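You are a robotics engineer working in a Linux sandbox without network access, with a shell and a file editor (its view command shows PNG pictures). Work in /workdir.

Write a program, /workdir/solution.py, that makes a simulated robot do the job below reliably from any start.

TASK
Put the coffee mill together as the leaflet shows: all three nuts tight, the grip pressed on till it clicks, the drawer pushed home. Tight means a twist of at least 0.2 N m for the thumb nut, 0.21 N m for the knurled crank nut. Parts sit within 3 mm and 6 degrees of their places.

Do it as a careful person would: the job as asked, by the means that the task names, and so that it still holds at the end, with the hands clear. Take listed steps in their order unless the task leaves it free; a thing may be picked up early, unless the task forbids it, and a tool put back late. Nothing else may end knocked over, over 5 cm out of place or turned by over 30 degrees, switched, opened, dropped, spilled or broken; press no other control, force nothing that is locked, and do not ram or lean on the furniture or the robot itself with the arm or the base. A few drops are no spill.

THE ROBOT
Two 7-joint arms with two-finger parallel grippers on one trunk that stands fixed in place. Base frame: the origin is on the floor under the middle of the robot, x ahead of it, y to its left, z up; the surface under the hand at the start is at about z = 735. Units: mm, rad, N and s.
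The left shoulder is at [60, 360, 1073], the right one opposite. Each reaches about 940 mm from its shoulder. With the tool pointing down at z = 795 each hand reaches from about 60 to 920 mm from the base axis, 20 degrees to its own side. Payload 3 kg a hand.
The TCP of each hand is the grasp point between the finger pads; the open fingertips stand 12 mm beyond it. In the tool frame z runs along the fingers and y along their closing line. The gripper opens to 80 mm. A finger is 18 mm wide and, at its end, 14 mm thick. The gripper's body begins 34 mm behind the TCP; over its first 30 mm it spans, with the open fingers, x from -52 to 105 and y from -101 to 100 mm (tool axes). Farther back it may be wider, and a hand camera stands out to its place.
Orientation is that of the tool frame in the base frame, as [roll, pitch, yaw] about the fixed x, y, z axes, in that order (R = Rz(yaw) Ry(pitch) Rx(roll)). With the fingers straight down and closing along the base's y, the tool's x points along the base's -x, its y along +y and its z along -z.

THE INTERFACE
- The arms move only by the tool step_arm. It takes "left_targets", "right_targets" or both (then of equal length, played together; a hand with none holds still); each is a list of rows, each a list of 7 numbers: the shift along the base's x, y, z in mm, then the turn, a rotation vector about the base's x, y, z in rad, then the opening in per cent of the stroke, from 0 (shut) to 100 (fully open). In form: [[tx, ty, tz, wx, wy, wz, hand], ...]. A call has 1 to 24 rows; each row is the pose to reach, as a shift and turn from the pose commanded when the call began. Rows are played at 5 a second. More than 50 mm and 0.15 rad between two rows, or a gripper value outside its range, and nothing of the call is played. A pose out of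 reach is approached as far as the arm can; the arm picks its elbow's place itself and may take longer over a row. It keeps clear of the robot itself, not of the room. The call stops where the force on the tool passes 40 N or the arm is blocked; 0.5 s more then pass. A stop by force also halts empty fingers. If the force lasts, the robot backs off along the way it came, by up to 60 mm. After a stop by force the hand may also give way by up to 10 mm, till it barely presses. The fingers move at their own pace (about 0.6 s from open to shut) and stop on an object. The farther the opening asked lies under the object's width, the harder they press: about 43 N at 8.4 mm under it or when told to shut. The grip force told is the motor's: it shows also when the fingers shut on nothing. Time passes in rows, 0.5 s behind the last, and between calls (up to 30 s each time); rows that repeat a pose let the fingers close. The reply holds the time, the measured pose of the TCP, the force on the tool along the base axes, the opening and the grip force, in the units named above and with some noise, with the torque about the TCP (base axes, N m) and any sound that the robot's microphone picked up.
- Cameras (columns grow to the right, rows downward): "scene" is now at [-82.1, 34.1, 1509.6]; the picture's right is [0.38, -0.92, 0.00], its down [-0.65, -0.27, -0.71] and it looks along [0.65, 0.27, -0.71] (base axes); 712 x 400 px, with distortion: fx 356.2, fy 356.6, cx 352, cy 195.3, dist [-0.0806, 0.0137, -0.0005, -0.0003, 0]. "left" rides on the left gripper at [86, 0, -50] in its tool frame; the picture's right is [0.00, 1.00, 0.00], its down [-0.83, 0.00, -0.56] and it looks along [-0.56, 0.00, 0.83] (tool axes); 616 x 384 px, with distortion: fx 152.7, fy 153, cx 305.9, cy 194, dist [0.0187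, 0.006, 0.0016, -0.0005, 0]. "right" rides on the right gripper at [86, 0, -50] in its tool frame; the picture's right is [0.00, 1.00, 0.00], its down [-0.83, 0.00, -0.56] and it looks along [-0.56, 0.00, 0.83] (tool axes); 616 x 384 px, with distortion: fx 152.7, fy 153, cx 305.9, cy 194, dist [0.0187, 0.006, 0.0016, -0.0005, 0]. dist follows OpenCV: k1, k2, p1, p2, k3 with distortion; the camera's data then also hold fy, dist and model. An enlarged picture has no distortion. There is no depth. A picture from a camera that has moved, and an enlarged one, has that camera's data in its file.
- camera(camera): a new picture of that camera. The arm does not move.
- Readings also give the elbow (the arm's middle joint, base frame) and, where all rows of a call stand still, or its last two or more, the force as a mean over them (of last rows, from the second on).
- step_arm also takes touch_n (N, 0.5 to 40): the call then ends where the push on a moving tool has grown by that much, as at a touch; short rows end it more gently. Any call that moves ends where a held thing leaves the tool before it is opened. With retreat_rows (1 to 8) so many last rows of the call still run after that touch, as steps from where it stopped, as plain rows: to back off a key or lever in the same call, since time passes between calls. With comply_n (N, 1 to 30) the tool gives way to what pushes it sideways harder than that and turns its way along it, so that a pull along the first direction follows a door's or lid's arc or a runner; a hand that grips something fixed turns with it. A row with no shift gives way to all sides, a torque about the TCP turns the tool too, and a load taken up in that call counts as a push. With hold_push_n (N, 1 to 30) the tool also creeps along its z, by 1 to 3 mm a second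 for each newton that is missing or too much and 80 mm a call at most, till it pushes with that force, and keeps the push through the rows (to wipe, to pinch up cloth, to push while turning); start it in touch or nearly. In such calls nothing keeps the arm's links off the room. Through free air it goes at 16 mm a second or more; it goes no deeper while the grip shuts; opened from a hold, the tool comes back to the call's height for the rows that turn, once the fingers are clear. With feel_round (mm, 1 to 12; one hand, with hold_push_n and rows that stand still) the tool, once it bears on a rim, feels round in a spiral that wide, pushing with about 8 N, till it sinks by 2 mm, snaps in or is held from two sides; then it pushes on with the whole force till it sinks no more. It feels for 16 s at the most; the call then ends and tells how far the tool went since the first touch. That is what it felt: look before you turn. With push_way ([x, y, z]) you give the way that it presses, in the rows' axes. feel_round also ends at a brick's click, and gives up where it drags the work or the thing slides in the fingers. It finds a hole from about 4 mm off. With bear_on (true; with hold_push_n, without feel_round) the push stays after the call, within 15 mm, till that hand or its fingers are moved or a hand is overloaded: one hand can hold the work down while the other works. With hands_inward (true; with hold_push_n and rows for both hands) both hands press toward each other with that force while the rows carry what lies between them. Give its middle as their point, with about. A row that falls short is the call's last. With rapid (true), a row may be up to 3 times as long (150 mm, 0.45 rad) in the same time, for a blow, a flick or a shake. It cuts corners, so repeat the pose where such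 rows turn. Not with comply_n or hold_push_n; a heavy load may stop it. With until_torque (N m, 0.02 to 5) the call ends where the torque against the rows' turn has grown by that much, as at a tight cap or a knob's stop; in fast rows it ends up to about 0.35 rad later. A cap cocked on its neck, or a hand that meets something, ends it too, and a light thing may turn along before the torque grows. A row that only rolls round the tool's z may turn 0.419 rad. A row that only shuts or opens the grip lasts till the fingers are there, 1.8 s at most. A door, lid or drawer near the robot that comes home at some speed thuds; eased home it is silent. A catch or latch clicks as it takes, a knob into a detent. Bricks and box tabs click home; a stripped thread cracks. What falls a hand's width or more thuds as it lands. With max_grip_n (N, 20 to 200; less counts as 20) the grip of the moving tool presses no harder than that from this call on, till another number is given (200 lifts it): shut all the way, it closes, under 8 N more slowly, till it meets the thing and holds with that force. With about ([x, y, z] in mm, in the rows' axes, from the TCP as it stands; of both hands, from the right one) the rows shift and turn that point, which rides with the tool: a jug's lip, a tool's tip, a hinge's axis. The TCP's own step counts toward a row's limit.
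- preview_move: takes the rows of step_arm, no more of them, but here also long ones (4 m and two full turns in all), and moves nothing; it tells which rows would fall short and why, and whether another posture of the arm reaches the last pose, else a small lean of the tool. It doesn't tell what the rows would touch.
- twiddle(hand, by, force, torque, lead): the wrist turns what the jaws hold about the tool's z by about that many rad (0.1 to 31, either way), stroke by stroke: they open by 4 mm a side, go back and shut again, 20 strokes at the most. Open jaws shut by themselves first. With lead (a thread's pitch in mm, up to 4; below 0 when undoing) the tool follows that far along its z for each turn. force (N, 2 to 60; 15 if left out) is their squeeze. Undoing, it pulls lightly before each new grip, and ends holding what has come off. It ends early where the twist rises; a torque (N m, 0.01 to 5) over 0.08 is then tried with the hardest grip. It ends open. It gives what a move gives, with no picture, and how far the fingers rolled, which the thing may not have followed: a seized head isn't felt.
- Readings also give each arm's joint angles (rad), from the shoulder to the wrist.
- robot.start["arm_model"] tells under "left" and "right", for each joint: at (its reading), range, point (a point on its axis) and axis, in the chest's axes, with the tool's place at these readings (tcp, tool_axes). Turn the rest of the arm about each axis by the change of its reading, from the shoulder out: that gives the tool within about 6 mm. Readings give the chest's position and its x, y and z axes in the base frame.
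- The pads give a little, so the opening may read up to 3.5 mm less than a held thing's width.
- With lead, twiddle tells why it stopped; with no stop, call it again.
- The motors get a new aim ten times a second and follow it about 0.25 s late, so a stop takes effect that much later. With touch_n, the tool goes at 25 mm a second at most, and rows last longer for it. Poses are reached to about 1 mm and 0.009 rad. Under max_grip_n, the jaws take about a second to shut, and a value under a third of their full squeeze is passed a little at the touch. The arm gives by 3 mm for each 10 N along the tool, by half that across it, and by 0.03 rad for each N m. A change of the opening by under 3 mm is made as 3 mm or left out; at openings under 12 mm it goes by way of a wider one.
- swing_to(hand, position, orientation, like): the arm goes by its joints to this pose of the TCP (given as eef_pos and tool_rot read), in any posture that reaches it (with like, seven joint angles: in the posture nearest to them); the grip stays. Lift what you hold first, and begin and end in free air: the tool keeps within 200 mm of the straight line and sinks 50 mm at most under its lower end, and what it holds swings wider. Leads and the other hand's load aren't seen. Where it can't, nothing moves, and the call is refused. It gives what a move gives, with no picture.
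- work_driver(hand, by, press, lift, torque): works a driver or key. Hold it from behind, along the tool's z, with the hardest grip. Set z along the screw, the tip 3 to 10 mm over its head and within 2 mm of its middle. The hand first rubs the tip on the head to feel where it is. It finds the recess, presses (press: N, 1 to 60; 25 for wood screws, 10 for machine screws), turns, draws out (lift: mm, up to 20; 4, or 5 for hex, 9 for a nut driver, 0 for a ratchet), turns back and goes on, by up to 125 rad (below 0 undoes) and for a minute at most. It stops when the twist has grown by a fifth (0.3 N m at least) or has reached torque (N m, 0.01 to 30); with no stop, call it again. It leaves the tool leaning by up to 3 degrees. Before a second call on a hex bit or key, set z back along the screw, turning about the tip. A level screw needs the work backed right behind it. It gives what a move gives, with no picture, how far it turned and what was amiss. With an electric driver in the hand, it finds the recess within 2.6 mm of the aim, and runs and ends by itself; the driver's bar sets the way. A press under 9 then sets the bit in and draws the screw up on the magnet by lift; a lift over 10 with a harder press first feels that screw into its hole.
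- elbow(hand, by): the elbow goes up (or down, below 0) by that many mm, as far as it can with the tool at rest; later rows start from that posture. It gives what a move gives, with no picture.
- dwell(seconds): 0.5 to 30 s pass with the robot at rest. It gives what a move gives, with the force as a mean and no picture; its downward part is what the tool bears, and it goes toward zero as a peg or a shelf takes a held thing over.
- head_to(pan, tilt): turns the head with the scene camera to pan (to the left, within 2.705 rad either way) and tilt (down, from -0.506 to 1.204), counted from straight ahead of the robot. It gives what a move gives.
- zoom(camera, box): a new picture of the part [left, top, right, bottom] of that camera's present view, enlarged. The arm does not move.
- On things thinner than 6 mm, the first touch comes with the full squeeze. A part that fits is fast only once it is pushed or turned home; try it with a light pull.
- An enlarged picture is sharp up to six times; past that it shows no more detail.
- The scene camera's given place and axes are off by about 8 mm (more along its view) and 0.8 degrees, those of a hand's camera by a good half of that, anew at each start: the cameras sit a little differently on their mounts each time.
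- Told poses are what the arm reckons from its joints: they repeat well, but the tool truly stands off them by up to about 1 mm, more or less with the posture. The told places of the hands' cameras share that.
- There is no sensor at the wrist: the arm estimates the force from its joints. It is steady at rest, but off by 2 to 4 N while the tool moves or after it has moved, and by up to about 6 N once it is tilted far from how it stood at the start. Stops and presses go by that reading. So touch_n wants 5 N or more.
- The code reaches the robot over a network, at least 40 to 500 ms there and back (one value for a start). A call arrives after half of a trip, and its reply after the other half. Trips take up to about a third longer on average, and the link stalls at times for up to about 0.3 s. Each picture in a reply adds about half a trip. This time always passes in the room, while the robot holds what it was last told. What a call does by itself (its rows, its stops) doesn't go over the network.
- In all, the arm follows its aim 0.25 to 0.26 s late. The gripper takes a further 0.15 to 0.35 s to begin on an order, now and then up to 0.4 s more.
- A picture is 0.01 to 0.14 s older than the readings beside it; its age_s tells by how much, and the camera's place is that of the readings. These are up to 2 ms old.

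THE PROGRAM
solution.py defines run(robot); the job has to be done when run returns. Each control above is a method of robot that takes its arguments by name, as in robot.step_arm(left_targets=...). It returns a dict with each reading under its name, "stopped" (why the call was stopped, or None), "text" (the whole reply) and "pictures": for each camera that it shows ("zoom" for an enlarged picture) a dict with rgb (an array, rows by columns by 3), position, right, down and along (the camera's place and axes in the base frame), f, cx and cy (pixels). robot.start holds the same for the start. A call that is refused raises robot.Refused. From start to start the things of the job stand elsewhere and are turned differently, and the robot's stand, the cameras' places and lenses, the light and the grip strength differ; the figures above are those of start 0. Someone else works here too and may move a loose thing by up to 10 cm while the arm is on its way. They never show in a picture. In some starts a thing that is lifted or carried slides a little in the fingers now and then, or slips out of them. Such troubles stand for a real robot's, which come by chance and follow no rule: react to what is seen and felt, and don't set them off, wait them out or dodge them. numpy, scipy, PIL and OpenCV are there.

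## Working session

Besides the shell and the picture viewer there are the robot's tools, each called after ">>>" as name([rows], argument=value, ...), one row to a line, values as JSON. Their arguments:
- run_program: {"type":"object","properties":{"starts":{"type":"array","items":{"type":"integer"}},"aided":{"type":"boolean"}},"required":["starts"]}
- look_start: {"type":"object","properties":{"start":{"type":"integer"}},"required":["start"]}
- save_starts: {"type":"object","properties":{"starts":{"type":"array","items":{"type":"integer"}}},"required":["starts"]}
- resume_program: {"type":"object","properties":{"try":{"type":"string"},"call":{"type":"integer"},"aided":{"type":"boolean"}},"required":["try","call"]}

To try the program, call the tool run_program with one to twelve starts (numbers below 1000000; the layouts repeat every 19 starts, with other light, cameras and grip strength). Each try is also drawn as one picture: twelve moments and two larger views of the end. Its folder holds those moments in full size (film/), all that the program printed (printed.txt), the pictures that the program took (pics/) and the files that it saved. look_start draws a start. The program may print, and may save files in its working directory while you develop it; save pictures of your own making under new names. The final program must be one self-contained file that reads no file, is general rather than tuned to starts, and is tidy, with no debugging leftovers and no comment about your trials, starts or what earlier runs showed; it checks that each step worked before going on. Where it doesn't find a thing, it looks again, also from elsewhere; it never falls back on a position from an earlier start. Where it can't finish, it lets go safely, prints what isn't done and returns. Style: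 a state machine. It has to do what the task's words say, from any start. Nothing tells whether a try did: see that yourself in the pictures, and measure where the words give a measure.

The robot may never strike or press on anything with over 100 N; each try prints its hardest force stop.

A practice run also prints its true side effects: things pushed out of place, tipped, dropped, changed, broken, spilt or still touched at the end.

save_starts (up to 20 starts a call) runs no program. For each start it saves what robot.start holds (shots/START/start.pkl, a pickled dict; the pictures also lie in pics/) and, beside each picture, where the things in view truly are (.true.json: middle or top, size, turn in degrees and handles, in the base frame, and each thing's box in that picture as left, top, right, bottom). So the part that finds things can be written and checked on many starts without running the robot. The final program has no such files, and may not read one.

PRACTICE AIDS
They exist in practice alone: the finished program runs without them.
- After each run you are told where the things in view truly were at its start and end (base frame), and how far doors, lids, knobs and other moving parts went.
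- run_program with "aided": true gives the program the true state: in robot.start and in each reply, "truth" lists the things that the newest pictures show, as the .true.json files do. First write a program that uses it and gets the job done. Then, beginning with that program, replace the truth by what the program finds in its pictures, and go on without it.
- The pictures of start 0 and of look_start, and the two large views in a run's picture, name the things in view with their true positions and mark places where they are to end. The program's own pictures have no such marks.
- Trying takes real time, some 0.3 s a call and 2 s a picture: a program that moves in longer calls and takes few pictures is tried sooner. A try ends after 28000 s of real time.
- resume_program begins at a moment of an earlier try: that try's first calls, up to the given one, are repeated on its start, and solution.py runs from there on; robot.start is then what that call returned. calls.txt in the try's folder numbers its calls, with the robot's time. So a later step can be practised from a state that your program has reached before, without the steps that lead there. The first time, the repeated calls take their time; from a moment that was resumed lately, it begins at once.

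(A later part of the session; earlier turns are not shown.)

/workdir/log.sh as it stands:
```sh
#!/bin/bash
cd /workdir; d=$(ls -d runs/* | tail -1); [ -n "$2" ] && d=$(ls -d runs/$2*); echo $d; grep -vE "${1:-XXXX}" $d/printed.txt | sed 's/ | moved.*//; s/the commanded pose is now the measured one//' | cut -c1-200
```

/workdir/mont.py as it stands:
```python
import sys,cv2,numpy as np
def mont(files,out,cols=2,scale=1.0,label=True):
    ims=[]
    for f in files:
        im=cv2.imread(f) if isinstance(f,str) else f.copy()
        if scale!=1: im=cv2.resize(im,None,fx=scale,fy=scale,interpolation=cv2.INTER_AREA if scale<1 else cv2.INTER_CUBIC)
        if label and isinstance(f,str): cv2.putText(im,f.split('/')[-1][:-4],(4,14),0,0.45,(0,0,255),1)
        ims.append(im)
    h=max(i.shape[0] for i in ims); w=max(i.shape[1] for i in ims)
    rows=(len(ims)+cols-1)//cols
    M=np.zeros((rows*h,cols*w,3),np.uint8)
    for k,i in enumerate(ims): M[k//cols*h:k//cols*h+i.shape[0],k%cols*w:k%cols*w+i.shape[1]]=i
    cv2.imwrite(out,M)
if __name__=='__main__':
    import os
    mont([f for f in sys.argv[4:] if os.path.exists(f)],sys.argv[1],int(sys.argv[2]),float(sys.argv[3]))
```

>>> run_program(starts=[1,2,17,3,12,4], aided=true)

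```text
start 1: the program ran to its end; ended at 177 s after 133 calls; force stops 0; side effects: none; picture: runs/024_start1/film.png
truly, at the start (base frame, mm): coffee mill case middle [788.0, 288.0, 808.0], turned -103.0 degrees; ring burr middle [669.0, 590.0, 748.0], turned -47.0 degrees; burr spindle middle [551.0, 479.0, 804.0], turned -87.0 degrees; brass mill hopper middle [588.0, 759.0, 757.0], turned -167.0 degrees; bearing bridge middle [473.0, 698.0, 740.0], turned 64.0 degrees; mill crank middle [544.0, 190.0, 748.0], turned 0.0 degrees; wooden mill drawer middle [561.0, 332.0, 754.0], turned -71.0 degrees; thumb nut middle [460.0, 69.0, 742.0], turned -16.0 degrees; thumb nut middle [469.0, -88.0, 742.0], turned 136.0 degrees; knurled crank nut middle [652.0, 36.0, 745.0], turned 165.0 degrees; crank grip middle [594.0, -65.0, 752.0], turned -109.0 degrees; table up button middle [395.0, -60.0, 692.0], slid to -0.0 (shut 0.0, open 2.0); table down button middle [395.0, -103.0, 692.0], slid to -0.0 (shut 0.0, open 2.0)
truly, at the end (base frame, mm): coffee mill case middle [788.0, 288.0, 808.0], turned -103.0 degrees; ring burr middle [788.0, 287.0, 814.0], turned -103.0 degrees; burr spindle middle [787.0, 287.0, 852.0], turned -104.0 degrees; bearing bridge middle [788.0, 287.0, 866.0], turned -103.0 degrees; mill crank middle [777.0, 246.0, 900.0], turned -104.0 degrees; wooden mill drawer middle [561.0, 332.0, 754.0], turned -71.0 degrees; thumb nut middle [460.0, 69.0, 742.0], turned -16.0 degrees; thumb nut middle [469.0, -88.0, 742.0], turned 136.0 degrees; knurled crank nut middle [652.0, 36.0, 745.0], turned 165.0 degrees; crank grip middle [594.0, -65.0, 752.0], turned -109.0 degrees
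truly, parts that move: table up button slides from 0 (shut) to 2 (open) mm: -0 at the start, -0 to -0 on the way, -0 at the end; table down button slides from 0 (shut) to 2 (open) mm: -0 at the start, -0 to -0 on the way, -0 at the end; sit-stand table top slides from 0 (shut) to 400 (open) mm: -0 at the start, -0 to -0 on the way, -0 at the end
 0.05]
   [105] fit crank [787.7  286.34 892.87] yaw -105.21 tilt [0.53 5.05] share 0.83 | moved [-0.05 -0.07 -0.  ] yaw -0.03 tilt [-0.01  0.87]
   [105] fit crank [787.82 286.86 893.02] yaw -105.20 tilt [0.55 6.17] share 0.88 | moved [-0.54 -0.02  0.1 ] yaw 0.01 tilt [0.02 1.13]
   [107] fit crank [787.76 287.07 923.3 ] yaw -105.23 tilt [0.32 6.06] share 0.86 | moved [-0.03 -0.01 -0.01] yaw 0.01 tilt [-0.  0.]
   [107] fit crank [787.83 287.4  923.55] yaw -105.22 tilt [0.27 6.25] share 0.87 | moved [-0.39 -0.02  0.2 ] yaw 0.03 tilt [-0.05  0.19]
>>> on_fit crank t 141.5
   [110] fit crank [788.6  288.09 921.09] yaw -103.91 tilt [0.15 1.53] share 0.87 | moved [-0.02  0.   -0.01] yaw 0.01 tilt [-0. -0.]
   [110] fit crank [788.7  288.49 921.35] yaw -103.90 tilt [0.13 1.65] share 0.87 | moved [-0.44  0.    0.25] yaw 0.02 tilt [-0.01  0.12]
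   [111] fit x [788.15 287.4  734.81] yaw -103.41 tilt [-0.02  0.08] share 0.90 | moved [ 0.8  -0.46  0.03] yaw -0.01 tilt [0.01 0.01]
   [113] down 6 [-0.17  0.57  1.87] yaw 0.01 tilt [ 0.16 -0.25]
   [114] fit crank [788.88 287.75 892.39] yaw -103.89 tilt [0.15 0.96] share 0.92 | moved [-0.02  0.01  0.  ] yaw 0.03 tilt [-0. -0.]
   [114] fit crank [788.96 288.17 892.66] yaw -103.85 tilt [0.16 1.07] share 0.92 | moved [-0.45 -0.    0.27] yaw 0.06 tilt [0.01 0.12]
   [114] seen [-0.17  0.57  1.87] yaw 0.01 tilt [ 0.16 -0.25]
>>> on_check crank t 153.4
   [117] fit x [788.41 288.14 734.8 ] yaw -103.36 tilt [-0.01  0.09] share 0.87 | moved [-0.78  0.09 -0.01] yaw 0.05 tilt [0.01 0.01]
   [118] fit crank [787.72 287.62 895.13] yaw -103.63 tilt [0.64 1.05] share 0.49 | moved [ 0.43 -0.58 -0.27] yaw 0.30 tilt [0.65 0.97]
   [118] inspect crank 0.49 [ 0.43 -0.58  4.73] yaw 0.27 tilt [0.65 0.97]
check: the crank does not sit
>>> on_recover crank t 153.4
>>> PLAN crank 0.8 left True [ 0.   0.  14.5] yaw 0.00 tilt [0. 0.]
>>> on_fetch crank t 156.9
   [122] fit crank [787.76 286.48 894.91] yaw -103.58 tilt [0.64 1.08] share 0.68 | moved [ 0.14  0.07 -0.22] yaw 0.05 tilt [0.   0.02]
   [124] fit crank [787.74 286.79 894.61] yaw -103.69 tilt [0.64 1.11] share 0.45 | moved [ 0.68  0.15 -0.29] yaw -0.11 tilt [0.   0.04]
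fetch: the crank is not where it was
>>> on_recover crank t 160.5
>>> on_search crank t 163.2
   SEARCH crank [{'name': 'mill crank', 'centre': [777.0, 246.0, 900.0], 'size': [103.0, 22.0, 27.0], 'yaw': -104.0, 'tilt': 8, 'foot_top_z': [879.0, 921.0]}]
>>> on_finish crank t 163.2
Not done: crank, knurled, grip, drawer

start 2: the program ran to its end; ended at 235 s after 174 calls; force stops 0; side effects: none; picture: runs/024_start2/film.png
truly, at the start (base frame, mm): coffee mill case middle [626.0, 311.0, 808.0], turned -163.0 degrees; ring burr middle [459.0, 700.0, 748.0], turned 71.0 degrees; burr spindle middle [654.0, 555.0, 804.0], turned -89.0 degrees; brass mill hopper middle [611.0, 743.0, 757.0], turned 163.0 degrees; bearing bridge middle [479.0, 548.0, 740.0], turned 78.0 degrees; mill crank middle [637.0, -55.0, 748.0], turned -12.0 degrees; wooden mill drawer middle [436.0, 376.0, 754.0], turned 177.0 degrees; thumb nut middle [584.0, 64.0, 742.0], turned 51.0 degrees; thumb nut middle [718.0, 156.0, 742.0], turned -121.0 degrees; knurled crank nut middle [396.0, 183.0, 745.0], turned 21.0 degrees; crank grip middle [458.0, 85.0, 752.0], turned -107.0 degrees; table up button middle [345.0, -10.0, 692.0], slid to -0.0 (shut 0.0, open 2.0); table down button middle [345.0, -53.0, 692.0], slid to -0.0 (shut 0.0, open 2.0); spindle block middle [654.0, 555.0, 742.0], turned -89.0 degrees
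truly, at the end (base frame, mm): coffee mill case middle [626.0, 312.0, 808.0], turned -163.0 degrees; ring burr middle [626.0, 311.0, 814.0], turned 16.0 degrees; burr spindle middle [626.0, 311.0, 852.0], turned -72.0 degrees; brass mill hopper middle [611.0, 743.0, 757.0], turned 163.0 degrees; bearing bridge middle [626.0, 311.0, 866.0], turned -163.0 degrees; mill crank middle [586.0, 297.0, 900.0], turned -162.0 degrees; wooden mill drawer middle [436.0, 376.0, 754.0], turned 177.0 degrees; thumb nut middle [584.0, 64.0, 742.0], turned 51.0 degrees; thumb nut middle [718.0, 156.0, 742.0], turned -121.0 degrees; knurled crank nut middle [396.0, 183.0, 745.0], turned 21.0 degrees; crank grip middle [458.0, 85.0, 752.0], turned -107.0 degrees
truly, parts that move: table up button slides from 0 (shut) to 2 (open) mm: -0 at the start, -0 to -0 on the way, -0 at the end; table down button slides from 0 (shut) to 2 (open) mm: -0 at the start, -0 to -0 on the way, -0 at the end; sit-stand table top slides from 0 (shut) to 400 (open) mm: -0 at the start, -0 to -0 on the way, -0 at the end
k: the crank does not sit
>>> on_recover crank t 199.4
>>> PLAN crank 1.5 left True [ 0.   0.  14.5] yaw 0.00 tilt [0. 0.]
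>>> on_fetch crank t 202.3
   [151] fit crank [626.1  311.44 892.6 ] yaw -164.69 tilt [-0.3   3.22] share 0.60 | moved [-0.04 -0.15 -0.05] yaw -0.01 tilt [-0.   -0.02]
   [153] fit crank [625.57 311.16 892.36] yaw -164.72 tilt [-0.3   3.24] share 0.71 | moved [ 0.6   0.13 -0.21] yaw -0.04 tilt [0.   0.02]
   [153] fit crank [625.14 311.1  891.96] yaw -164.71 tilt [-0.29  3.22] share 0.69 | moved [ 0.45 -0.05 -0.38] yaw 0.01 tilt [ 0.01 -0.03]
   [156] fit crank [624.81 310.56 891.93] yaw -165.00 tilt [-0.28  3.63] share 0.71 | moved [0.46 0.44 0.  ] yaw -0.29 tilt [0.02 0.41]
   [156] fit crank [626.08 310.93 892.94] yaw -164.97 tilt [-0.37  5.25] share 0.80 | moved [-1.39 -0.04  0.93] yaw 0.03 tilt [-0.09  1.62]
   [158] fit crank [626.01 311.24 922.31] yaw -164.91 tilt [-0.31  5.25] share 0.78 | moved [-0.02 -0.01 -0.04] yaw 0.01 tilt [-0.  0.]
   [158] fit crank [626.68 311.47 922.63] yaw -164.87 tilt [-0.3   5.86] share 0.81 | moved [-0.76 -0.05  0.22] yaw 0.05 tilt [0.01 0.62]
>>> on_fit crank t 210.8
   [161] fit crank [628.78 313.3  920.44] yaw -164.10 tilt [0.28 1.53] share 0.78 | moved [-0.02 -0.02 -0.02] yaw 0.01 tilt [-0.    0.01]
   [161] fit crank [629.65 313.6  920.77] yaw -164.05 tilt [0.32 2.4 ] share 0.85 | moved [-0.94 -0.08  0.28] yaw 0.06 tilt [0.04 0.87]
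   [162] fit x [626.99 311.46 734.48] yaw -163.29 tilt [ 0.03 -0.  ] share 0.87 | moved [ 0.17  0.05 -0.  ] yaw 0.05 tilt [-0.02  0.01]
   ! 164 step_arm ["stopped in row 19 (left hand): TOUCH"]
   [164] down 6 [-0.03  0.51  1.54] yaw -0.12 tilt [-0.13  0.09]
   [165] fit crank [628.45 311.45 892.57] yaw -164.66 tilt [-0.19  1.7 ] share 0.85 | moved [ 0.02 -0.    0.02] yaw 0.03 tilt [-0.   -0.01]
   [165] fit crank [628.03 311.36 892.38] yaw -164.62 tilt [-0.17  1.42] share 0.83 | moved [ 0.45 -0.02 -0.16] yaw 0.08 tilt [ 0.02 -0.29]
   [165] seen [-0.03  0.51  1.54] yaw -0.12 tilt [-0.13  0.09]
>>> on_check crank t 222.0
   [168] fit x [626.75 311.52 734.48] yaw -163.24 tilt [0.01 0.01] share 0.74 | moved [ 0.21 -0.12  0.01] yaw 0.05 tilt [-0.02  0.01]
   [169] fit crank [626.56 310.9  895.07] yaw -164.60 tilt [-1.71  0.52] share 0.32 | moved [ 0.32  0.57 -0.01] yaw 0.12 tilt [-1.72  0.51]
   [169] inspect crank 0.32 [0.33 0.57 4.99] yaw -0.05 tilt [-1.72  0.51]
check: the crank is not in its seat
>>> on_finish crank t 222.0
Not done: crank, knurled, grip, drawer

start 17: the program ran to its end; ended at 216 s after 176 calls; force stops 1, the hardest at 40 N; side effects: none; picture: runs/024_start17/film.png
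truly, at the start (base frame, mm): coffee mill case middle [666.0, -118.0, 808.0], turned -16.0 degrees; ring burr middle [514.0, -172.0, 748.0], turned -110.0 degrees; burr spindle middle [715.0, -340.0, 804.0], turned -55.0 degrees; brass mill hopper middle [570.0, -474.0, 757.0], turned -72.0 degrees; bearing bridge middle [538.0, 18.0, 740.0], turned -179.0 degrees; mill crank middle [742.0, -488.0, 748.0], turned -94.0 degrees; wooden mill drawer middle [820.0, -593.0, 754.0], turned 174.0 degrees; thumb nut middle [611.0, -782.0, 742.0], turned -98.0 degrees; thumb nut middle [613.0, -385.0, 742.0], turned -44.0 degrees; knurled crank nut middle [491.0, -612.0, 745.0], turned 81.0 degrees; crank grip middle [565.0, -648.0, 752.0], turned -158.0 degrees
truly, at the end (base frame, mm): coffee mill case middle [666.0, -117.0, 808.0], turned -16.0 degrees; ring burr middle [666.0, -117.0, 814.0], turned -16.0 degrees; burr spindle middle [667.0, -118.0, 852.0], turned -15.0 degrees; brass mill hopper middle [570.0, -474.0, 757.0], turned -72.0 degrees; bearing bridge middle [667.0, -118.0, 866.0], turned 165.0 degrees; mill crank middle [707.0, -128.0, 900.0], turned -15.0 degrees; wooden mill drawer middle [820.0, -593.0, 754.0], turned 174.0 degrees; thumb nut middle [611.0, -782.0, 742.0], turned -98.0 degrees; thumb nut middle [613.0, -385.0, 742.0], turned -44.0 degrees; knurled crank nut middle [491.0, -612.0, 745.0], turned 81.0 degrees; crank grip middle [565.0, -648.0, 752.0], turned -158.0 degrees
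truly, parts that move: sit-stand table top slides from 0 (shut) to 400 (open) mm: -0 at the start, -0 to -0 on the way, -0 at the end
3 2.31] yaw 0.35 tilt [-0.78  6.52]
check: the crank does not sit
>>> on_recover crank t 182.3
>>> PLAN crank 1.1 right True [ 0.   0.  14.5] yaw 0.00 tilt [0. 0.]
>>> on_fetch crank t 185.1
   [153] fit crank [ 667.34 -118.67  891.79] yaw -15.87 tilt [-0.86  6.68] share 0.83 | moved [ 0.47  0.35 -0.81] yaw -0.06 tilt [0.01 0.16]
   [155] fit crank [ 667.51 -118.8   891.32] yaw -15.81 tilt [-0.86  6.82] share 0.90 | moved [ 0.26 -0.07 -0.44] yaw 0.06 tilt [-0.01  0.14]
   [155] fit crank [ 667.57 -118.78  891.34] yaw -15.84 tilt [-0.87  6.82] share 0.85 | moved [0.05 0.03 0.02] yaw -0.03 tilt [-0.    0.01]
   [158] fit crank [ 668.4  -119.23  891.23] yaw -15.84 tilt [-0.92  6.86] share 0.87 | moved [ 0.92 -0.2   0.  ] yaw -0.01 tilt [-0.05  0.03]
   [158] fit crank [ 666.99 -118.9   892.3 ] yaw -15.78 tilt [-1.05  7.32] share 0.92 | moved [-1.56 -0.09  0.88] yaw 0.06 tilt [-0.14  0.46]
   [160] fit crank [ 666.67 -118.69  921.49] yaw -15.79 tilt [-1.05  7.38] share 0.88 | moved [-0.01  0.01 -0.01] yaw -0.00 tilt [-0.  0.]
   [160] fit crank [ 666.54 -118.64  921.6 ] yaw -15.80 tilt [-1.09  7.43] share 0.87 | moved [-0.16  0.01  0.08] yaw -0.02 tilt [-0.04  0.05]
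>>> on_fit crank t 193.0
   [163] fit crank [ 663.73 -118.22  921.29] yaw -16.26 tilt [-0.37  0.33] share 0.88 | moved [-0.01 -0.01  0.02] yaw -0.02 tilt [-0.  0.]
   [163] fit crank [ 663.12 -117.99  921.69] yaw -16.34 tilt [-0.55  0.53] share 0.88 | moved [-0.66  0.04  0.42] yaw -0.10 tilt [-0.18  0.2 ]
   [164] fit x [ 665.66 -118.57  734.73] yaw -16.00 tilt [-0.1  0. ] share 0.87 | moved [-0.18  0.24 -0.02] yaw -0.02 tilt [-0.01  0.  ]
   [166] down 6 [0.02 0.51 0.36] yaw 0.41 tilt [ 0.39 -0.14]
   [167] fit crank [ 664.38 -117.48  891.59] yaw -15.74 tilt [0.15 0.34] share 0.92 | moved [-0.    0.01  0.02] yaw -0.02 tilt [-0.    0.01]
   [167] fit crank [ 663.88 -117.27  891.92] yaw -15.82 tilt [0.05 0.51] share 0.90 | moved [-0.53  0.08  0.34] yaw -0.10 tilt [-0.1   0.18]
   [167] seen [0.02 0.51 0.36] yaw 0.41 tilt [ 0.39 -0.14]
>>> on_check crank t 203.9
   [170] fit x [ 665.71 -118.59  734.76] yaw -15.89 tilt [-0.1   0.01] share 0.84 | moved [ 0.06 -0.    0.03] yaw 0.11 tilt [-0.  0.]
   [171] fit crank [ 667.34 -118.37  893.2 ] yaw -15.58 tilt [-0.19  2.73] share 0.47 | moved [ 1.48  0.37 -1.16] yaw 0.19 tilt [-0.08  2.72]
   [171] inspect crank 0.47 [1.47 0.38 2.84] yaw 0.49 tilt [-0.08  2.72]
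check: the crank does not sit
>>> on_finish crank t 203.9
Not done: crank, knurled, grip, drawer

start 3: the program ran to its end; ended at 378 s after 220 calls; force stops 0; side effects: cmill crank is still touched; picture: runs/024_start3/film.png
truly, at the start (base frame, mm): coffee mill case middle [768.0, 334.0, 808.0], turned -124.0 degrees; ring burr middle [488.0, 385.0, 748.0], turned -129.0 degrees; burr spindle middle [577.0, 527.0, 804.0], turned -79.0 degrees; brass mill hopper middle [558.0, 753.0, 757.0], turned -146.0 degrees; bearing bridge middle [690.0, 681.0, 740.0], turned -56.0 degrees; mill crank middle [580.0, 101.0, 748.0], turned -61.0 degrees; wooden mill drawer middle [720.0, 148.0, 754.0], turned 125.0 degrees; thumb nut middle [546.0, 261.0, 742.0], turned 162.0 degrees; thumb nut middle [751.0, -8.0, 742.0], turned -94.0 degrees; knurled crank nut middle [493.0, 245.0, 745.0], turned 175.0 degrees; crank grip middle [463.0, 44.0, 752.0], turned -156.0 degrees; spindle block middle [577.0, 527.0, 742.0], turned -79.0 degrees; table up button middle [345.0, -10.0, 692.0], slid to -0.0 (shut 0.0, open 2.0); table down button middle [345.0, -53.0, 692.0], slid to -0.0 (shut 0.0, open 2.0)
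truly, at the end (base frame, mm): coffee mill case middle [768.0, 334.0, 808.0], turned -124.0 degrees; ring burr middle [768.0, 334.0, 814.0], turned -124.0 degrees; burr spindle middle [769.0, 335.0, 852.0], turned -122.0 degrees; brass mill hopper middle [558.0, 753.0, 757.0], turned -146.0 degrees; bearing bridge middle [769.0, 335.0, 866.0], turned -124.0 degrees; mill crank middle [312.0, 650.0, 1144.0], turned 0.0 degrees; wooden mill drawer middle [720.0, 148.0, 754.0], turned 125.0 degrees; thumb nut middle [546.0, 261.0, 742.0], turned 162.0 degrees; thumb nut middle [751.0, -8.0, 742.0], turned -94.0 degrees; knurled crank nut middle [493.0, 245.0, 745.0], turned 175.0 degrees; crank grip middle [463.0, 44.0, 752.0], turned -156.0 degrees
truly, parts that move: table up button slides from 0 (shut) to 2 (open) mm: -0 at the start, -0 to -0 on the way, -0 at the end; table down button slides from 0 (shut) to 2 (open) mm: -0 at the start, -0 to -0 on the way, -0 at the end; sit-stand table top slides from 0 (shut) to 400 (open) mm: -0 at the start, -0 to -0 on the way, -0 at the end
.78 | moved [0.01 0.09 0.03] yaw 0.06 tilt [ 0.   -0.01]
   [192] fit crank [769.74 335.61 892.54] yaw -122.72 tilt [0.05 3.51] share 0.81 | moved [ 0.08 -0.    0.02] yaw 0.20 tilt [ 0.03 -0.04]
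   [192] seen [-1.66  1.24  3.1 ] yaw -0.84 tilt [0.12 0.17]
   [195] fit crank [770.59 336.05 901.65] yaw -122.74 tilt [0.07 3.71] share 0.79 | moved [0.01 0.09 0.03] yaw 0.06 tilt [ 0.   -0.02]
   [195] fit crank [770.46 336.02 901.61] yaw -122.59 tilt [0.14 3.6 ] share 0.82 | moved [ 0.11 -0.01 -0.01] yaw 0.21 tilt [ 0.06 -0.13]
   [196] fit x [768.74 335.06 734.92] yaw -123.25 tilt [-0.02  0.05] share 0.82 | moved [-0.18  0.62  0.03] yaw -0.06 tilt [0.01 0.  ]
   ! 198 step_arm ["stopped in row 8 (left hand): TOUCH"]
   [198] down 6 [-0.39  0.4   3.17] yaw 0.30 tilt [-0.29 -0.06]
   [200] down 10 [-0.45  0.38  2.97] yaw 0.31 tilt [0.35 0.63]
   ! 202 step_arm ['the left tool went since the first touch: [1.3, 0.2, 0.1]']
   [202] felt [-1.2   1.33  3.17] yaw -0.95 tilt [0.24 0.17]
   [203] fit crank [770.27 335.   892.68] yaw -122.99 tilt [0.14 3.54] share 0.82 | moved [0.02 0.09 0.05] yaw 0.09 tilt [ 0.   -0.01]
   [203] fit crank [770.2  335.06 892.71] yaw -122.85 tilt [0.16 3.5 ] share 0.85 | moved [ 0.   -0.01  0.09] yaw 0.24 tilt [ 0.01 -0.05]
   [203] seen [-1.2   1.33  3.17] yaw -0.95 tilt [0.24 0.17]
   [205] fit crank [770.51 336.1  898.48] yaw -121.96 tilt [0.14 3.65] share 0.78 | moved [0.02 0.1  0.06] yaw 0.09 tilt [ 0.   -0.01]
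   [205] fit crank [770.4  336.11 898.47] yaw -121.80 tilt [0.2  3.61] share 0.80 | moved [0.08 0.   0.05] yaw 0.25 tilt [ 0.05 -0.06]
   [206] fit x [768.83 335.64 734.9 ] yaw -123.36 tilt [-0.03  0.05] share 0.81 | moved [-0.53 -0.25 -0.02] yaw -0.11 tilt [-0.01 -0.  ]
   ! 208 step_arm ["stopped in row 8 (left hand): TOUCH"]
   [208] down 6 [-0.02  0.89  2.79] yaw 0.12 tilt [-0.16 -0.06]
   [210] down 10 [-0.03  0.36  2.69] yaw 0.13 tilt [0.06 0.05]
   ! 212 step_arm ['the left tool went since the first touch: [1.7, 0.9, 0.2]']
   [212] felt [-1.58  1.4   3.19] yaw -0.73 tilt [ 0.25 -0.12]
   [213] fit crank [770.64 335.82 892.7 ] yaw -122.88 tilt [0.14 3.24] share 0.81 | moved [0.02 0.1  0.07] yaw 0.09 tilt [-0.   -0.02]
   [213] fit crank [770.54 335.85 892.71] yaw -122.72 tilt [0.17 3.18] share 0.83 | moved [0.05 0.   0.08] yaw 0.25 tilt [ 0.02 -0.08]
   [213] seen [-1.58  1.4   3.19] yaw -0.73 tilt [ 0.25 -0.12]
fit: the crank does not go onto its seat
>>> on_finish crank t 366.3
Not done: crank, knurled, grip, drawer

start 12: the program ran to its end; ended at 585 s after 270 calls; force stops 0; side effects: cmill bridge is still touched; picture: runs/024_start12/film.png
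truly, at the start (base frame, mm): coffee mill case middle [642.0, 372.0, 808.0], turned -39.0 degrees; ring burr middle [466.0, 427.0, 748.0], turned 26.0 degrees; burr spindle middle [565.0, 532.0, 804.0], turned -90.0 degrees; brass mill hopper middle [683.0, 698.0, 757.0], turned 73.0 degrees; bearing bridge middle [493.0, 704.0, 740.0], turned 134.0 degrees; mill crank middle [503.0, 116.0, 748.0], turned 149.0 degrees; wooden mill drawer middle [721.0, 132.0, 754.0], turned 106.0 degrees; thumb nut middle [500.0, 9.0, 742.0], turned 15.0 degrees; thumb nut middle [483.0, -81.0, 742.0], turned 148.0 degrees; knurled crank nut middle [565.0, 207.0, 745.0], turned -123.0 degrees; crank grip middle [593.0, 86.0, 752.0], turned -61.0 degrees; spindle block middle [565.0, 532.0, 742.0], turned -90.0 degrees; table up button middle [395.0, -60.0, 692.0], slid to -0.0 (shut 0.0, open 2.0); table down button middle [395.0, -103.0, 692.0], slid to -0.0 (shut 0.0, open 2.0)
truly, at the end (base frame, mm): coffee mill case middle [642.0, 372.0, 808.0], turned -39.0 degrees; ring burr middle [642.0, 372.0, 814.0], turned -39.0 degrees; burr spindle middle [643.0, 372.0, 852.0], turned -128.0 degrees; brass mill hopper middle [641.0, 372.0, 837.0], turned 5.0 degrees; bearing bridge middle [269.0, 651.0, 1138.0], turned -179.0 degrees; mill crank middle [503.0, 116.0, 748.0], turned 149.0 degrees; wooden mill drawer middle [721.0, 132.0, 754.0], turned 106.0 degrees; thumb nut middle [500.0, 9.0, 742.0], turned 15.0 degrees; thumb nut middle [483.0, -81.0, 742.0], turned 148.0 degrees; knurled crank nut middle [565.0, 207.0, 745.0], turned -123.0 degrees; crank grip middle [593.0, 86.0, 752.0], turned -61.0 degrees
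truly, parts that move: table up button slides from 0 (shut) to 2 (open) mm: -0 at the start, -0 to -0 on the way, -0 at the end; table down button slides from 0 (shut) to 2 (open) mm: -0 at the start, -0 to -0 on the way, -0 at the end; sit-stand table top slides from 0 (shut) to 400 (open) mm: -0 at the start, -0 to -0 on the way, -0 at the end
02  0.03] yaw -0.01 tilt [-0.23 -0.38]
   [244] seen [ 0.18 -1.11 29.2 ] yaw -0.73 tilt [-0.16 -0.17]
   [246] fit bridge [642.03 371.32 896.56] yaw 140.76 tilt [0.31 0.57] share 0.91 | moved [-0.01  0.01  0.01] yaw 0.03 tilt [-0.   -0.05]
   [246] fit bridge [642.27 371.14 896.48] yaw 140.72 tilt [0.17 0.2 ] share 0.95 | moved [-0.31  0.   -0.06] yaw -0.01 tilt [-0.15 -0.42]
   [247] fit x [642.   371.04 735.07] yaw -37.75 tilt [ 0.02 -0.01] share 0.68 | moved [0.9  0.29 0.  ] yaw 1.95 tilt [-0.  0.]
   ! 249 step_arm ["stopped in row 8 (left hand): TOUCH"]
   [249] down 6 [-0.21 -0.24 28.8 ] yaw 0.12 tilt [-0.1  -0.23]
   ! 251 step_arm ["stopped in row 6 (left hand): TOUCH"]
   [251] down 10 [-0.35 -0.16 28.89] yaw 0.17 tilt [0.13 0.23]
   ! 253 step_arm ['the left tool went since the first touch: [1.3, 0.7, 0.1]']
   [253] felt [-0.75 -1.42 29.2 ] yaw -1.04 tilt [ 0.24 -0.12]
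   [254] fit bridge [644.15 370.93 891.41] yaw 141.41 tilt [0.43 0.22] share 0.87 | moved [-0.04  0.01  0.06] yaw 0.06 tilt [-0.   -0.05]
   [254] fit bridge [644.14 370.97 891.48] yaw 141.34 tilt [ 0.33 -0.39] share 0.96 | moved [-0.01 -0.01  0.13] yaw -0.01 tilt [-0.1  -0.66]
   [254] seen [-0.76 -1.43 29.35] yaw -1.05 tilt [ 0.15 -0.78]
   [257] fit bridge [644.74 371.5  900.07] yaw 141.35 tilt [ 0.22 -0.39] share 0.96 | moved [ 0.01  0.01 -0.01] yaw -0.00 tilt [-0.  0.]
   [257] fit bridge [644.86 371.38 899.98] yaw 141.33 tilt [ 0.23 -0.53] share 0.95 | moved [-0.15  0.03 -0.1 ] yaw -0.02 tilt [ 0.01 -0.14]
   [258] fit x [642.25 371.16 735.07] yaw -37.95 tilt [ 0.02 -0.01] share 1.00 | moved [0.12 0.25 0.  ] yaw -0.20 tilt [-0.  0.]
   ! 260 step_arm ["stopped in row 9 (left hand): TOUCH"]
   [260] down 6 [-0.02 -0.07 27.81] yaw 0.14 tilt [-0.08 -0.03]
   ! 262 step_arm ["stopped in row 6 (left hand): TOUCH"]
   [262] down 10 [-0.25 -0.71 27.9 ] yaw 0.24 tilt [0.15 0.37]
   ! 264 step_arm ['the left tool went since the first touch: [1.7, 0.8, 0.2]']
   [264] felt [-0.99 -1.39 28.31] yaw -0.54 tilt [-0.2   0.14]
   [265] fit bridge [644.71 370.97 891.49] yaw 141.66 tilt [-0.01  0.49] share 0.94 | moved [0.01 0.01 0.01] yaw 0.02 tilt [-0.   -0.04]
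   [265] fit bridge [644.77 370.92 891.53] yaw 141.65 tilt [0.   0.22] share 0.95 | moved [-0.07  0.01  0.05] yaw 0.00 tilt [ 0.01 -0.31]
   [265] seen [-0.99 -1.39 28.31] yaw -0.54 tilt [-0.2   0.14]
fit: the bridge does not go onto its seat
>>> on_finish bridge t 574.4
Not done: bridge, thumb1, thumb2, crank, knurled, grip, drawer

start 4: the program ran to its end; ended at 318 s after 157 calls; force stops 0; side effects: none; picture: runs/024_start4/film.png
truly, at the start (base frame, mm): coffee mill case middle [671.0, 388.0, 808.0], turned 26.0 degrees; ring burr middle [537.0, 253.0, 748.0], turned 6.0 degrees; burr spindle middle [631.0, 594.0, 804.0], turned -106.0 degrees; brass mill hopper middle [493.0, 560.0, 757.0], turned -102.0 degrees; bearing bridge middle [558.0, 744.0, 740.0], turned 34.0 degrees; mill crank middle [709.0, 45.0, 748.0], turned 163.0 degrees; wooden mill drawer middle [789.0, 208.0, 754.0], turned -87.0 degrees; thumb nut middle [495.0, 426.0, 742.0], turned 124.0 degrees; thumb nut middle [495.0, -91.0, 742.0], turned -87.0 degrees; knurled crank nut middle [550.0, 149.0, 745.0], turned -94.0 degrees; crank grip middle [451.0, 302.0, 752.0], turned -98.0 degrees; table up button middle [395.0, -60.0, 692.0], slid to -0.0 (shut 0.0, open 2.0); table down button middle [395.0, -103.0, 692.0], slid to -0.0 (shut 0.0, open 2.0)
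truly, at the end (base frame, mm): coffee mill case middle [669.0, 388.0, 808.0], turned 26.0 degrees; ring burr middle [669.0, 388.0, 814.0], turned -154.0 degrees; burr spindle middle [669.0, 387.0, 852.0], turned -156.0 degrees; brass mill hopper middle [670.0, 388.0, 837.0], turned -168.0 degrees; bearing bridge middle [669.0, 387.0, 866.0], turned 26.0 degrees; mill crank middle [709.0, 45.0, 748.0], turned 163.0 degrees; wooden mill drawer middle [789.0, 208.0, 754.0], turned -87.0 degrees; thumb nut middle [615.0, 361.0, 881.0], turned 114.0 degrees; thumb nut middle [495.0, -91.0, 742.0], turned -87.0 degrees; knurled crank nut middle [550.0, 149.0, 745.0], turned -94.0 degrees; crank grip middle [451.0, 302.0, 752.0], turned -98.0 degrees
truly, parts that move: table up button slides from 0 (shut) to 2 (open) mm: -0 at the start, -0 to -0 on the way, -0 at the end; table down button slides from 0 (shut) to 2 (open) mm: -0 at the start, -0 to -0 on the way, -0 at the end; sit-stand table top slides from 0 (shut) to 400 (open) mm: -0 at the start, -0 to -0 on the way, -0 at the end
 yaw -0.62 tilt [0.01 0.01]
   ! 134 step_arm ["stopped in row 7 (left hand): TOUCH"]
   [134] down 6 [ 0.45 -0.1   5.57] yaw -0.05 tilt [-0.04 -0.27]
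   [135] fit thumb [616.26 362.44 877.05] yaw 145.95 tilt [-0.18 -0.11] share 0.78 | moved [ 0.02 -0.01 -0.02] yaw 0.00 tilt [ 0.   -0.01]
   [135] fit thumb [616.21 362.45 877.08] yaw 145.95 tilt [-0.16 -0.15] share 0.78 | moved [ 0.07 -0.    0.01] yaw 0.00 tilt [ 0.02 -0.05]
   [135] seen [ 0.45 -0.1   5.57] yaw -0.05 tilt [-0.04 -0.27]
>>> on_fasten thumb1 t 227.1
   [140] fit x [669.68 388.89 734.33] yaw 26.07 tilt [0.07 0.02] share 0.81 | moved [-0.14  0.29  0.02] yaw 0.07 tilt [0.   0.02]
   [141] fit thumb [615.98 362.41 877.01] yaw 145.95 tilt [-0.12 -0.13] share 0.76 | moved [-0.05 -0.06  0.16] yaw -0.00 tilt [-0.1  -0.07]
   [141] inspect thumb1 0.76 [-0.05 -0.06  5.16] yaw -0.12 tilt [-0.1  -0.07]
   ! 143 twiddle ['fingers rolled: 19.373', 'strokes: 7']
   ! 145 step_arm ['left hand out of reach, approached as far as the arm can: row 5 (row 5: joint 7 at its end (1 is at the shoulder); short by 0.0 mm and 0.105 rad)']
fasten: the left arm did not arrive (it fell short)
>>> on_recover thumb1 t 299.6
>>> PLAN thumb1 0.8 left True [ 0.  0. 16.] yaw -120.00 tilt [0. 0.]
>>> on_fetch thumb1 t 301.7
   ! 148 step_arm ['left hand out of reach, approached as far as the arm can: row 2 (row 2: joint 2, 7 at its end (1 is at the shoulder); short by 1.0 mm and 0.122 rad)']
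fetch: the left arm did not arrive (it fell short)
>>> on_recover thumb1 t 303.2
>>> PLAN thumb1 0.8 left True [ 0.  0. 16.] yaw -120.00 tilt [0. 0.]
>>> on_fetch thumb1 t 305.3
   ! 151 step_arm ['left hand out of reach, approached as far as the arm can: row 2 (row 2: joint 2, 7 at its end (1 is at the shoulder); short by 1.0 mm and 0.14 rad)']
fetch: the left arm did not arrive (it fell short)
>>> on_recover thumb1 t 307.3
>>> PLAN thumb1 0.8 left True [ 0.  0. 16.] yaw -120.00 tilt [0. 0.]
>>> on_fetch thumb1 t 309.4
   ! 154 step_arm ['left hand out of reach, approached as far as the arm can: row 2 (row 2: joint 2, 7 at its end (1 is at the shoulder); short by 1.0 mm and 0.14 rad)']
fetch: the left arm did not arrive (it fell short)
>>> on_finish thumb1 t 311.4
   ! 155 step_arm ['left hand out of reach, approached as far as the arm can: row 5 (row 5: joint 2, 7 at its end (1 is at the shoulder); short by 27.0 mm and 0.105 rad)']
finish: the left arm did not arrive (it fell short)
Not done: thumb1, thumb2, crank, knurled, grip, drawer
```

```bash
cd /workdir && for s in 1 2 3 4 12 17; do echo == $s; grep -E "PLAN|\] (down|felt|seen|inspect)|^[a-z]+: " runs/024_start$s/printed.txt | sed 's/ tilt.*//' | awk '{printf "%s; ", $0} END{print ""}' | sed 's/  */ /g; s/>>> PLAN/\n/g' | cut -c1-620 | head -8; done
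```

```text
== 1

 ring 4.4 left True [ 0. 0. 21.] yaw 45.00; [25] down 6 [-0.3 -0.24 5.45] yaw 0.13; [26] seen [-0.3 -0.24 5.45] yaw 0.13; [30] inspect ring 0.98 [ 0.53 -0.03 0.63] yaw -0.44; 
 spindle 0.0 left True [ 0. 0. 90.] yaw 60.00; [46] down 6 [0.46 0.17 0.25] yaw 0.01; [47] seen [0.46 0.17 0.25] yaw 0.01; [51] inspect spindle 0.86 [-0.05 -0.06 -0.22] yaw -0.53; 
 bridge 3.4 left True [ 0. 0. 15.] yaw 0.00; [68] down 6 [ 0.21 0.1 28.87] yaw -0.02; [70] down 10 [ 0.02 -0.25 8.47] yaw -0.02; [71] seen [ 0.02 -0.25 8.47] yaw -0.02; [75] inspect bridge 0.99 [-0.46 0.01 -0.92] yaw 0.51; 
 crank 3.0 left True [ 0. 0. 14.5] yaw 0.00; [91] down 6 [-0.33 0.22 2.11] yaw -0.06; [92] seen [-0.33 0.22 2.11] yaw -0.06; [96] inspect crank 0.76 [ 1.11 -0.2 2.81] yaw -1.24; check: the crank does not sit; 
 crank 0.9 left True [ 0. 0. 14.5] yaw 0.00; [113] down 6 [-0.17 0.57 1.87] yaw 0.01; [114] seen [-0.17 0.57 1.87] yaw 0.01; [118] inspect crank 0.49 [ 0.43 -0.58 4.73] yaw 0.27; check: the crank does not sit; 
 crank 0.8 left True [ 0. 0. 14.5] yaw 0.00; fetch: the crank is not where it was; 
== 2

 ring 4.3 left True [ 0. 0. 21.] yaw -45.00; [26] down 6 [-0.11 -0.35 5.68] yaw 0.04; [27] seen [-0.11 -0.35 5.68] yaw 0.04; [31] inspect ring 0.96 [-0.22 -0.02 0.44] yaw 0.05; 
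 spindle 0.0 left True [ 0. 0. 90.] yaw 45.00; [47] down 6 [0.27 0.16 2.55] yaw -0.19; [49] down 10 [0.93 1.03 2.36] yaw 0.09; [51] felt [-0.86 0.12 1.55] yaw -1.23; [52] seen [-1.58 -0.96 0.97] yaw -1.20; [56] inspect spindle 0.86 [-0.39 -0.32 -0.21] yaw -1.32; 
 bridge 3.5 left True [ 0. 0. 15.] yaw 180.00; [72] down 6 [-0.34 -0.47 8.55] yaw -0.12; [73] seen [-0.34 -0.47 8.55] yaw -0.12; [77] inspect bridge 0.94 [ 1.05 -0.87 -0.33] yaw 0.16; 
 crank 3.1 left True [ 0. 0. 14.5] yaw 0.00; [94] down 6 [ 0.05 0.49 10.99] yaw 0.01; [96] down 10 [-0.35 0.06 10.99] yaw 0.01; [98] felt [ 2.05 -0.69 -0.02] yaw -0.16; [99] seen [ 2.05 -0.69 -0.02] yaw -0.16; [103] inspect crank 0.58 [ 1.07 -0.58 3.35] yaw 0.28; check: the crank does not sit; 
 crank 1.5 left True [ 0. 0. 14.5] yaw 0.00; [120] down 6 [-0.89 -0.62 2.16] yaw 0.05; [121] seen [-0.89 -0.62 2.16] yaw 0.05; [125] inspect crank 0.61 [ 0.72 -0.25 3.13] yaw 0.29; check: the crank does not sit; 
 crank 1.5 left True [ 0. 0. 14.5] yaw 0.00; [142] down 6 [-0.51 0.2 2.4 ] yaw 0.05; [143] seen [-0.51 0.2 2.4 ] yaw 0.05; [147] inspect crank 0.71 [1.09 0.13 2.57] yaw -0.03; check: the crank does not sit; 
 crank 1.5 left True [ 0. 0. 14.5] yaw 0.00; [164] down 6 [-0.03 0.51 1.54] yaw -0.12; [165] seen [-0.03 0.51 1.54] yaw -0.12; [169] inspect crank 0.32 [0.33 0.57 4.99] yaw -0.05; check: the crank is not in its seat; 
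== 3

 ring 4.4 left True [ 0. 0. 21.] yaw 135.00; [25] down 6 [ 0.1 0.71 13.89] yaw -0.24; [27] down 10 [-0.16 -0.18 6.49] yaw 0.21; [28] seen [-0.16 -0.18 6.49] yaw 0.21; [32] inspect ring 0.95 [-0.3 0.23 1.02] yaw 0.53; 
 spindle 0.0 left True [ 0. 0. 90.] yaw 60.00; fetch: the spindle has left the fingers; 
 spindle 0.0 left True [ 0. 0. 90.] yaw 60.00; [63] down 6 [-0.31 -0.1 0.35] yaw 0.11; [64] seen [-0.31 -0.1 0.35] yaw 0.11; [68] inspect spindle 0.91 [-0.34 0.04 0.21] yaw 1.08; 
 bridge 3.5 left True [ 0. 0. 15.] yaw 0.00; [84] down 6 [-0.74 0.11 29.01] yaw -0.11; [86] down 10 [ 0.03 0.94 29.11] yaw -0.16; [88] felt [ 0.02 -0.23 4.74] yaw -0.29; [89] seen [ 0.02 -0.23 4.74] yaw -0.29; [93] inspect bridge 0.98 [ 0.21 0.21 -1.36] yaw -0.29; 
 crank 2.8 left True [ 0. 0. 14.5] yaw 0.00; [109] down 6 [-0.31 0.12 1.34] yaw 0.19; [110] seen [-0.31 0.12 1.34] yaw 0.19; [114] inspect crank 0.49 [ 0.79 -0.15 3.73] yaw 0.45; check: the crank does not sit; 
 crank 0.9 left True [ 0. 0. 14.5] yaw 0.00; [131] down 6 [-0.55 1.15 3.01] yaw 0.18; [133] down 10 [-0.54 0.95 3.01] yaw -0.22; [135] felt [-1.73 1.76 3.01] yaw -1.25; [136] seen [-1.73 1.76 3.01] yaw -1.25; [141] down 6 [-0.07 0.13 2.8 ] yaw -0.18; [143] down 10 [-0.07 -0.4 2.8 ] yaw 0.34; [145] felt [-1.54 1.04 3.1 ] yaw -1.15; [146] seen [-1.54 1.04 3.1 ] yaw -1.15; [152] down 6 [0.08 1.03 2.93] yaw -0.30; [154] down 10 [0.26 0.4 3.13] yaw 0.22; [156] felt [-1.29 0.69 3.43] yaw -0.47; [157] seen [-1.29 0.69 3.43] yaw -0.47; [163] down 6 [-0.09 0.65 2.79] yaw 0.16; [165] down 10 [0.01 0.28 2.99] yaw -0.29; [16
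== 4

 ring 4.7 left True [ 0. 0. 21.] yaw 45.00; [27] down 6 [-0.66 0.2 12.53] yaw -0.06; [29] down 10 [0.38 0.23 5.53] yaw -0.11; [30] seen [0.38 0.23 5.53] yaw -0.11; [34] inspect ring 0.95 [ 0.43 0.1 -0.38] yaw -0.03; 
 spindle 0.0 left True [ 0. 0. 90.] yaw 105.00; [50] down 6 [ 0.12 -0.18 0.37] yaw -0.08; [51] seen [ 0.12 -0.18 0.37] yaw -0.08; [55] inspect spindle 0.84 [0.31 0.26 0.24] yaw 0.06; 
 hopper 4.0 left True [21.3 36.89 44.5 ] yaw 155.17; [72] down 6 [-0.42 -0.21 0.81] yaw -0.14; [73] seen [-0.42 -0.21 0.81] yaw -0.14; [77] inspect hopper 0.99 [-0.48 -0.43 0.39] yaw -0.51; 
 bridge 3.4 left True [ 0. 0. 15.] yaw 0.00; [93] down 6 [ 0.42 -0.24 29.09] yaw 0.17; [95] down 10 [ 0.57 0.59 29.09] yaw -0.23; [97] felt [ 1.79 0.34 29.19] yaw -0.75; [98] seen [ 1.79 0.34 29.19] yaw -0.75; [104] down 6 [ 0.1 0.05 28.79] yaw -0.16; [106] down 10 [ 0.29 0.06 28.88] yaw 0.24; [108] felt [-0.35 0.12 12.25] yaw 0.29; [109] down 6 [-0.33 0.14 12.25] yaw 0.23; [111] down 10 [-0.45 0. 12.16] yaw 0.18; [113] felt [-1.03 -1.03 3.79] yaw -0.73; [114] seen [-0.95 -0.97 4.51] yaw -0.51; [118] inspect bridge 1.00 [-0.91 -0.7 -1.25] yaw -0.19; 
 thumb1 1.7 left True [ 0. 0. 16.] yaw -165.00; [134] down 6 [ 0.45 -0.1 5.57] yaw -0.05; [135] seen [ 0.45 -0.1 5.57] yaw -0.05; [141] inspect thumb1 0.76 [-0.05 -0.06 5.16] yaw -0.12; fasten: the left arm did not arrive (it fell short); 
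 thumb1 0.8 left True [ 0. 0. 16.] yaw -120.00; fetch: the left arm did not arrive (it fell short); 
 thumb1 0.8 left True [ 0. 0. 16.] yaw -120.00; fetch: the left arm did not arrive (it fell short); 
== 12

 ring 4.3 left True [ 0. 0. 21.] yaw -45.00; [25] down 6 [-0.55 0.09 13.42] yaw 0.12; [27] down 10 [ 0.35 0.51 13.42] yaw 0.01; [29] felt [-0.98 -0.11 6.02] yaw -0.56; [30] seen [-0.98 -0.11 6.02] yaw -0.56; [34] inspect ring 0.97 [-0.1 0.32 -0.33] yaw -0.52; 
 spindle 0.0 left True [ 0. 0. 90.] yaw 75.00; [50] down 6 [-0.41 0.15 -0.16] yaw -0.10; [51] seen [-0.41 0.15 -0.16] yaw -0.10; [55] inspect spindle 0.92 [-0.35 0.11 0.49] yaw -0.28; 
 hopper 4.2 left True [ 0. 42.6 44.5] yaw -5.17; [73] down 6 [-0.72 -0.2 0.89] yaw -0.33; [74] seen [-0.72 -0.2 0.89] yaw -0.33; [78] inspect hopper 0.99 [-0.85 -0.4 0.44] yaw -0.37; 
 bridge 3.3 left True [ 0. 0. 15.] yaw 180.00; [94] down 6 [-0.61 -0.28 29.68] yaw 0.31; [96] down 10 [-0.31 0.3 29.79] yaw -0.21; [98] felt [ 0.24 -1.44 29.89] yaw -0.27; [99] seen [ 0.24 -1.44 29.89] yaw -0.27; [104] down 6 [ 0.64 0.13 29.46] yaw 0.41; [106] down 10 [-1.3 -0.35 29.56] yaw -0.11; [108] felt [ 0.42 -1.41 29.66] yaw -1.31; [109] seen [ 0.42 -1.41 29.66] yaw -1.31; [115] down 6 [ 0.1 -0.15 29.35] yaw 0.15; [117] down 10 [-0.41 0.47 29.15] yaw 0.15; [119] felt [-0.96 -1.92 29.56] yaw -0.14; [120] seen [-0.81 -1.98 29.84] yaw -0.11; [126] down 6 [ 0.24 -0.16 29.66] yaw -0.17; [128] down 10 [ 0.6 -0.2
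== 17

 ring 4.4 right True [ 0. 0. 21.] yaw 135.00; [25] down 6 [ 0.03 -0.39 13.23] yaw -0.15; [27] down 10 [-0.19 0.15 5.64] yaw 0.36; [28] seen [-0.19 0.15 5.64] yaw 0.36; [32] inspect ring 0.97 [-0.23 0.52 0.33] yaw 0.43; 
 spindle 0.0 right True [ 0. 0. 90.] yaw 90.00; [48] down 6 [ 0.08 -0.26 0.15] yaw -0.02; [49] seen [ 0.08 -0.26 0.15] yaw -0.02; [53] inspect spindle 0.89 [ 0.09 -0.28 -0.02] yaw -0.18; 
 bridge 3.5 right True [ 0. 0. 15.] yaw 180.00; [69] down 6 [-0.4 -0.29 28.73] yaw -0.17; [71] down 10 [-0.12 -0.13 28.63] yaw 0.34; [73] felt [ 0.44 -1.07 28.93] yaw 0.23; [74] seen [ 0.44 -1.07 28.93] yaw 0.23; [80] down 6 [ 0.43 -0.39 8.56] yaw 0.26; [81] seen [ 0.43 -0.39 8.56] yaw 0.26; [85] inspect bridge 1.00 [ 0.68 -0.13 -1.17] yaw 0.34; 
 crank 3.4 right True [ 0. 0. 14.5] yaw 0.00; [101] down 6 [0.03 0.03 1.37] yaw -0.09; [102] seen [0.03 0.03 1.37] yaw -0.09; [106] inspect crank 0.75 [0.83 0.06 2.13] yaw -0.17; check: the crank does not sit; 
 crank 1.0 right True [ 0. 0. 14.5] yaw 0.00; [122] down 6 [0.22 0.73 0.12] yaw -0.11; [123] seen [0.22 0.73 0.12] yaw -0.11; [127] inspect crank 0.73 [ 1.14 -0.08 2.57] yaw 0.27; check: the crank does not sit; 
 crank 1.0 right True [ 0. 0. 14.5] yaw 0.00; [144] down 6 [0.29 0.17 0.58] yaw 0.25; [145] seen [0.29 0.17 0.58] yaw 0.25; [149] inspect crank 0.83 [1.09 0.03 2.31] yaw 0.35; check: the crank does not sit; 
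 crank 1.1 right True [ 0. 0. 14.5] yaw 0.00; [166] down 6 [0.02 0.51 0.36] yaw 0.41; [167] seen [0.02 0.51 0.36] yaw 0.41; [171] inspect crank 0.47 [1.47 0.38 2.84] yaw 0.49; check: the crank does not sit; 
```

```bash
cd /workdir && ls runs/024_start12/o*.jpg | sed -n '24,36p'; f=$(ls runs/024_start12/o*_x.jpg | sed -n '7,9p'); python3 mont.py /tmp/a.png 3 1 $f runs/024_start12/o25[78]*.jpg runs/024_start1/o118*.jpg
```

```text
runs/024_start12/o074_hopper.jpg
runs/024_start12/o077_x.jpg
runs/024_start12/o078_hopper.jpg
runs/024_start12/o081_bridge.jpg
runs/024_start12/o083_bridge.jpg
runs/024_start12/o086_bridge.jpg
runs/024_start12/o088_bridge.jpg
runs/024_start12/o090_bridge.jpg
runs/024_start12/o091_x.jpg
runs/024_start12/o099_bridge.jpg
runs/024_start12/o101_bridge.jpg
runs/024_start12/o102_x.jpg
runs/024_start12/o109_bridge.jpg
```

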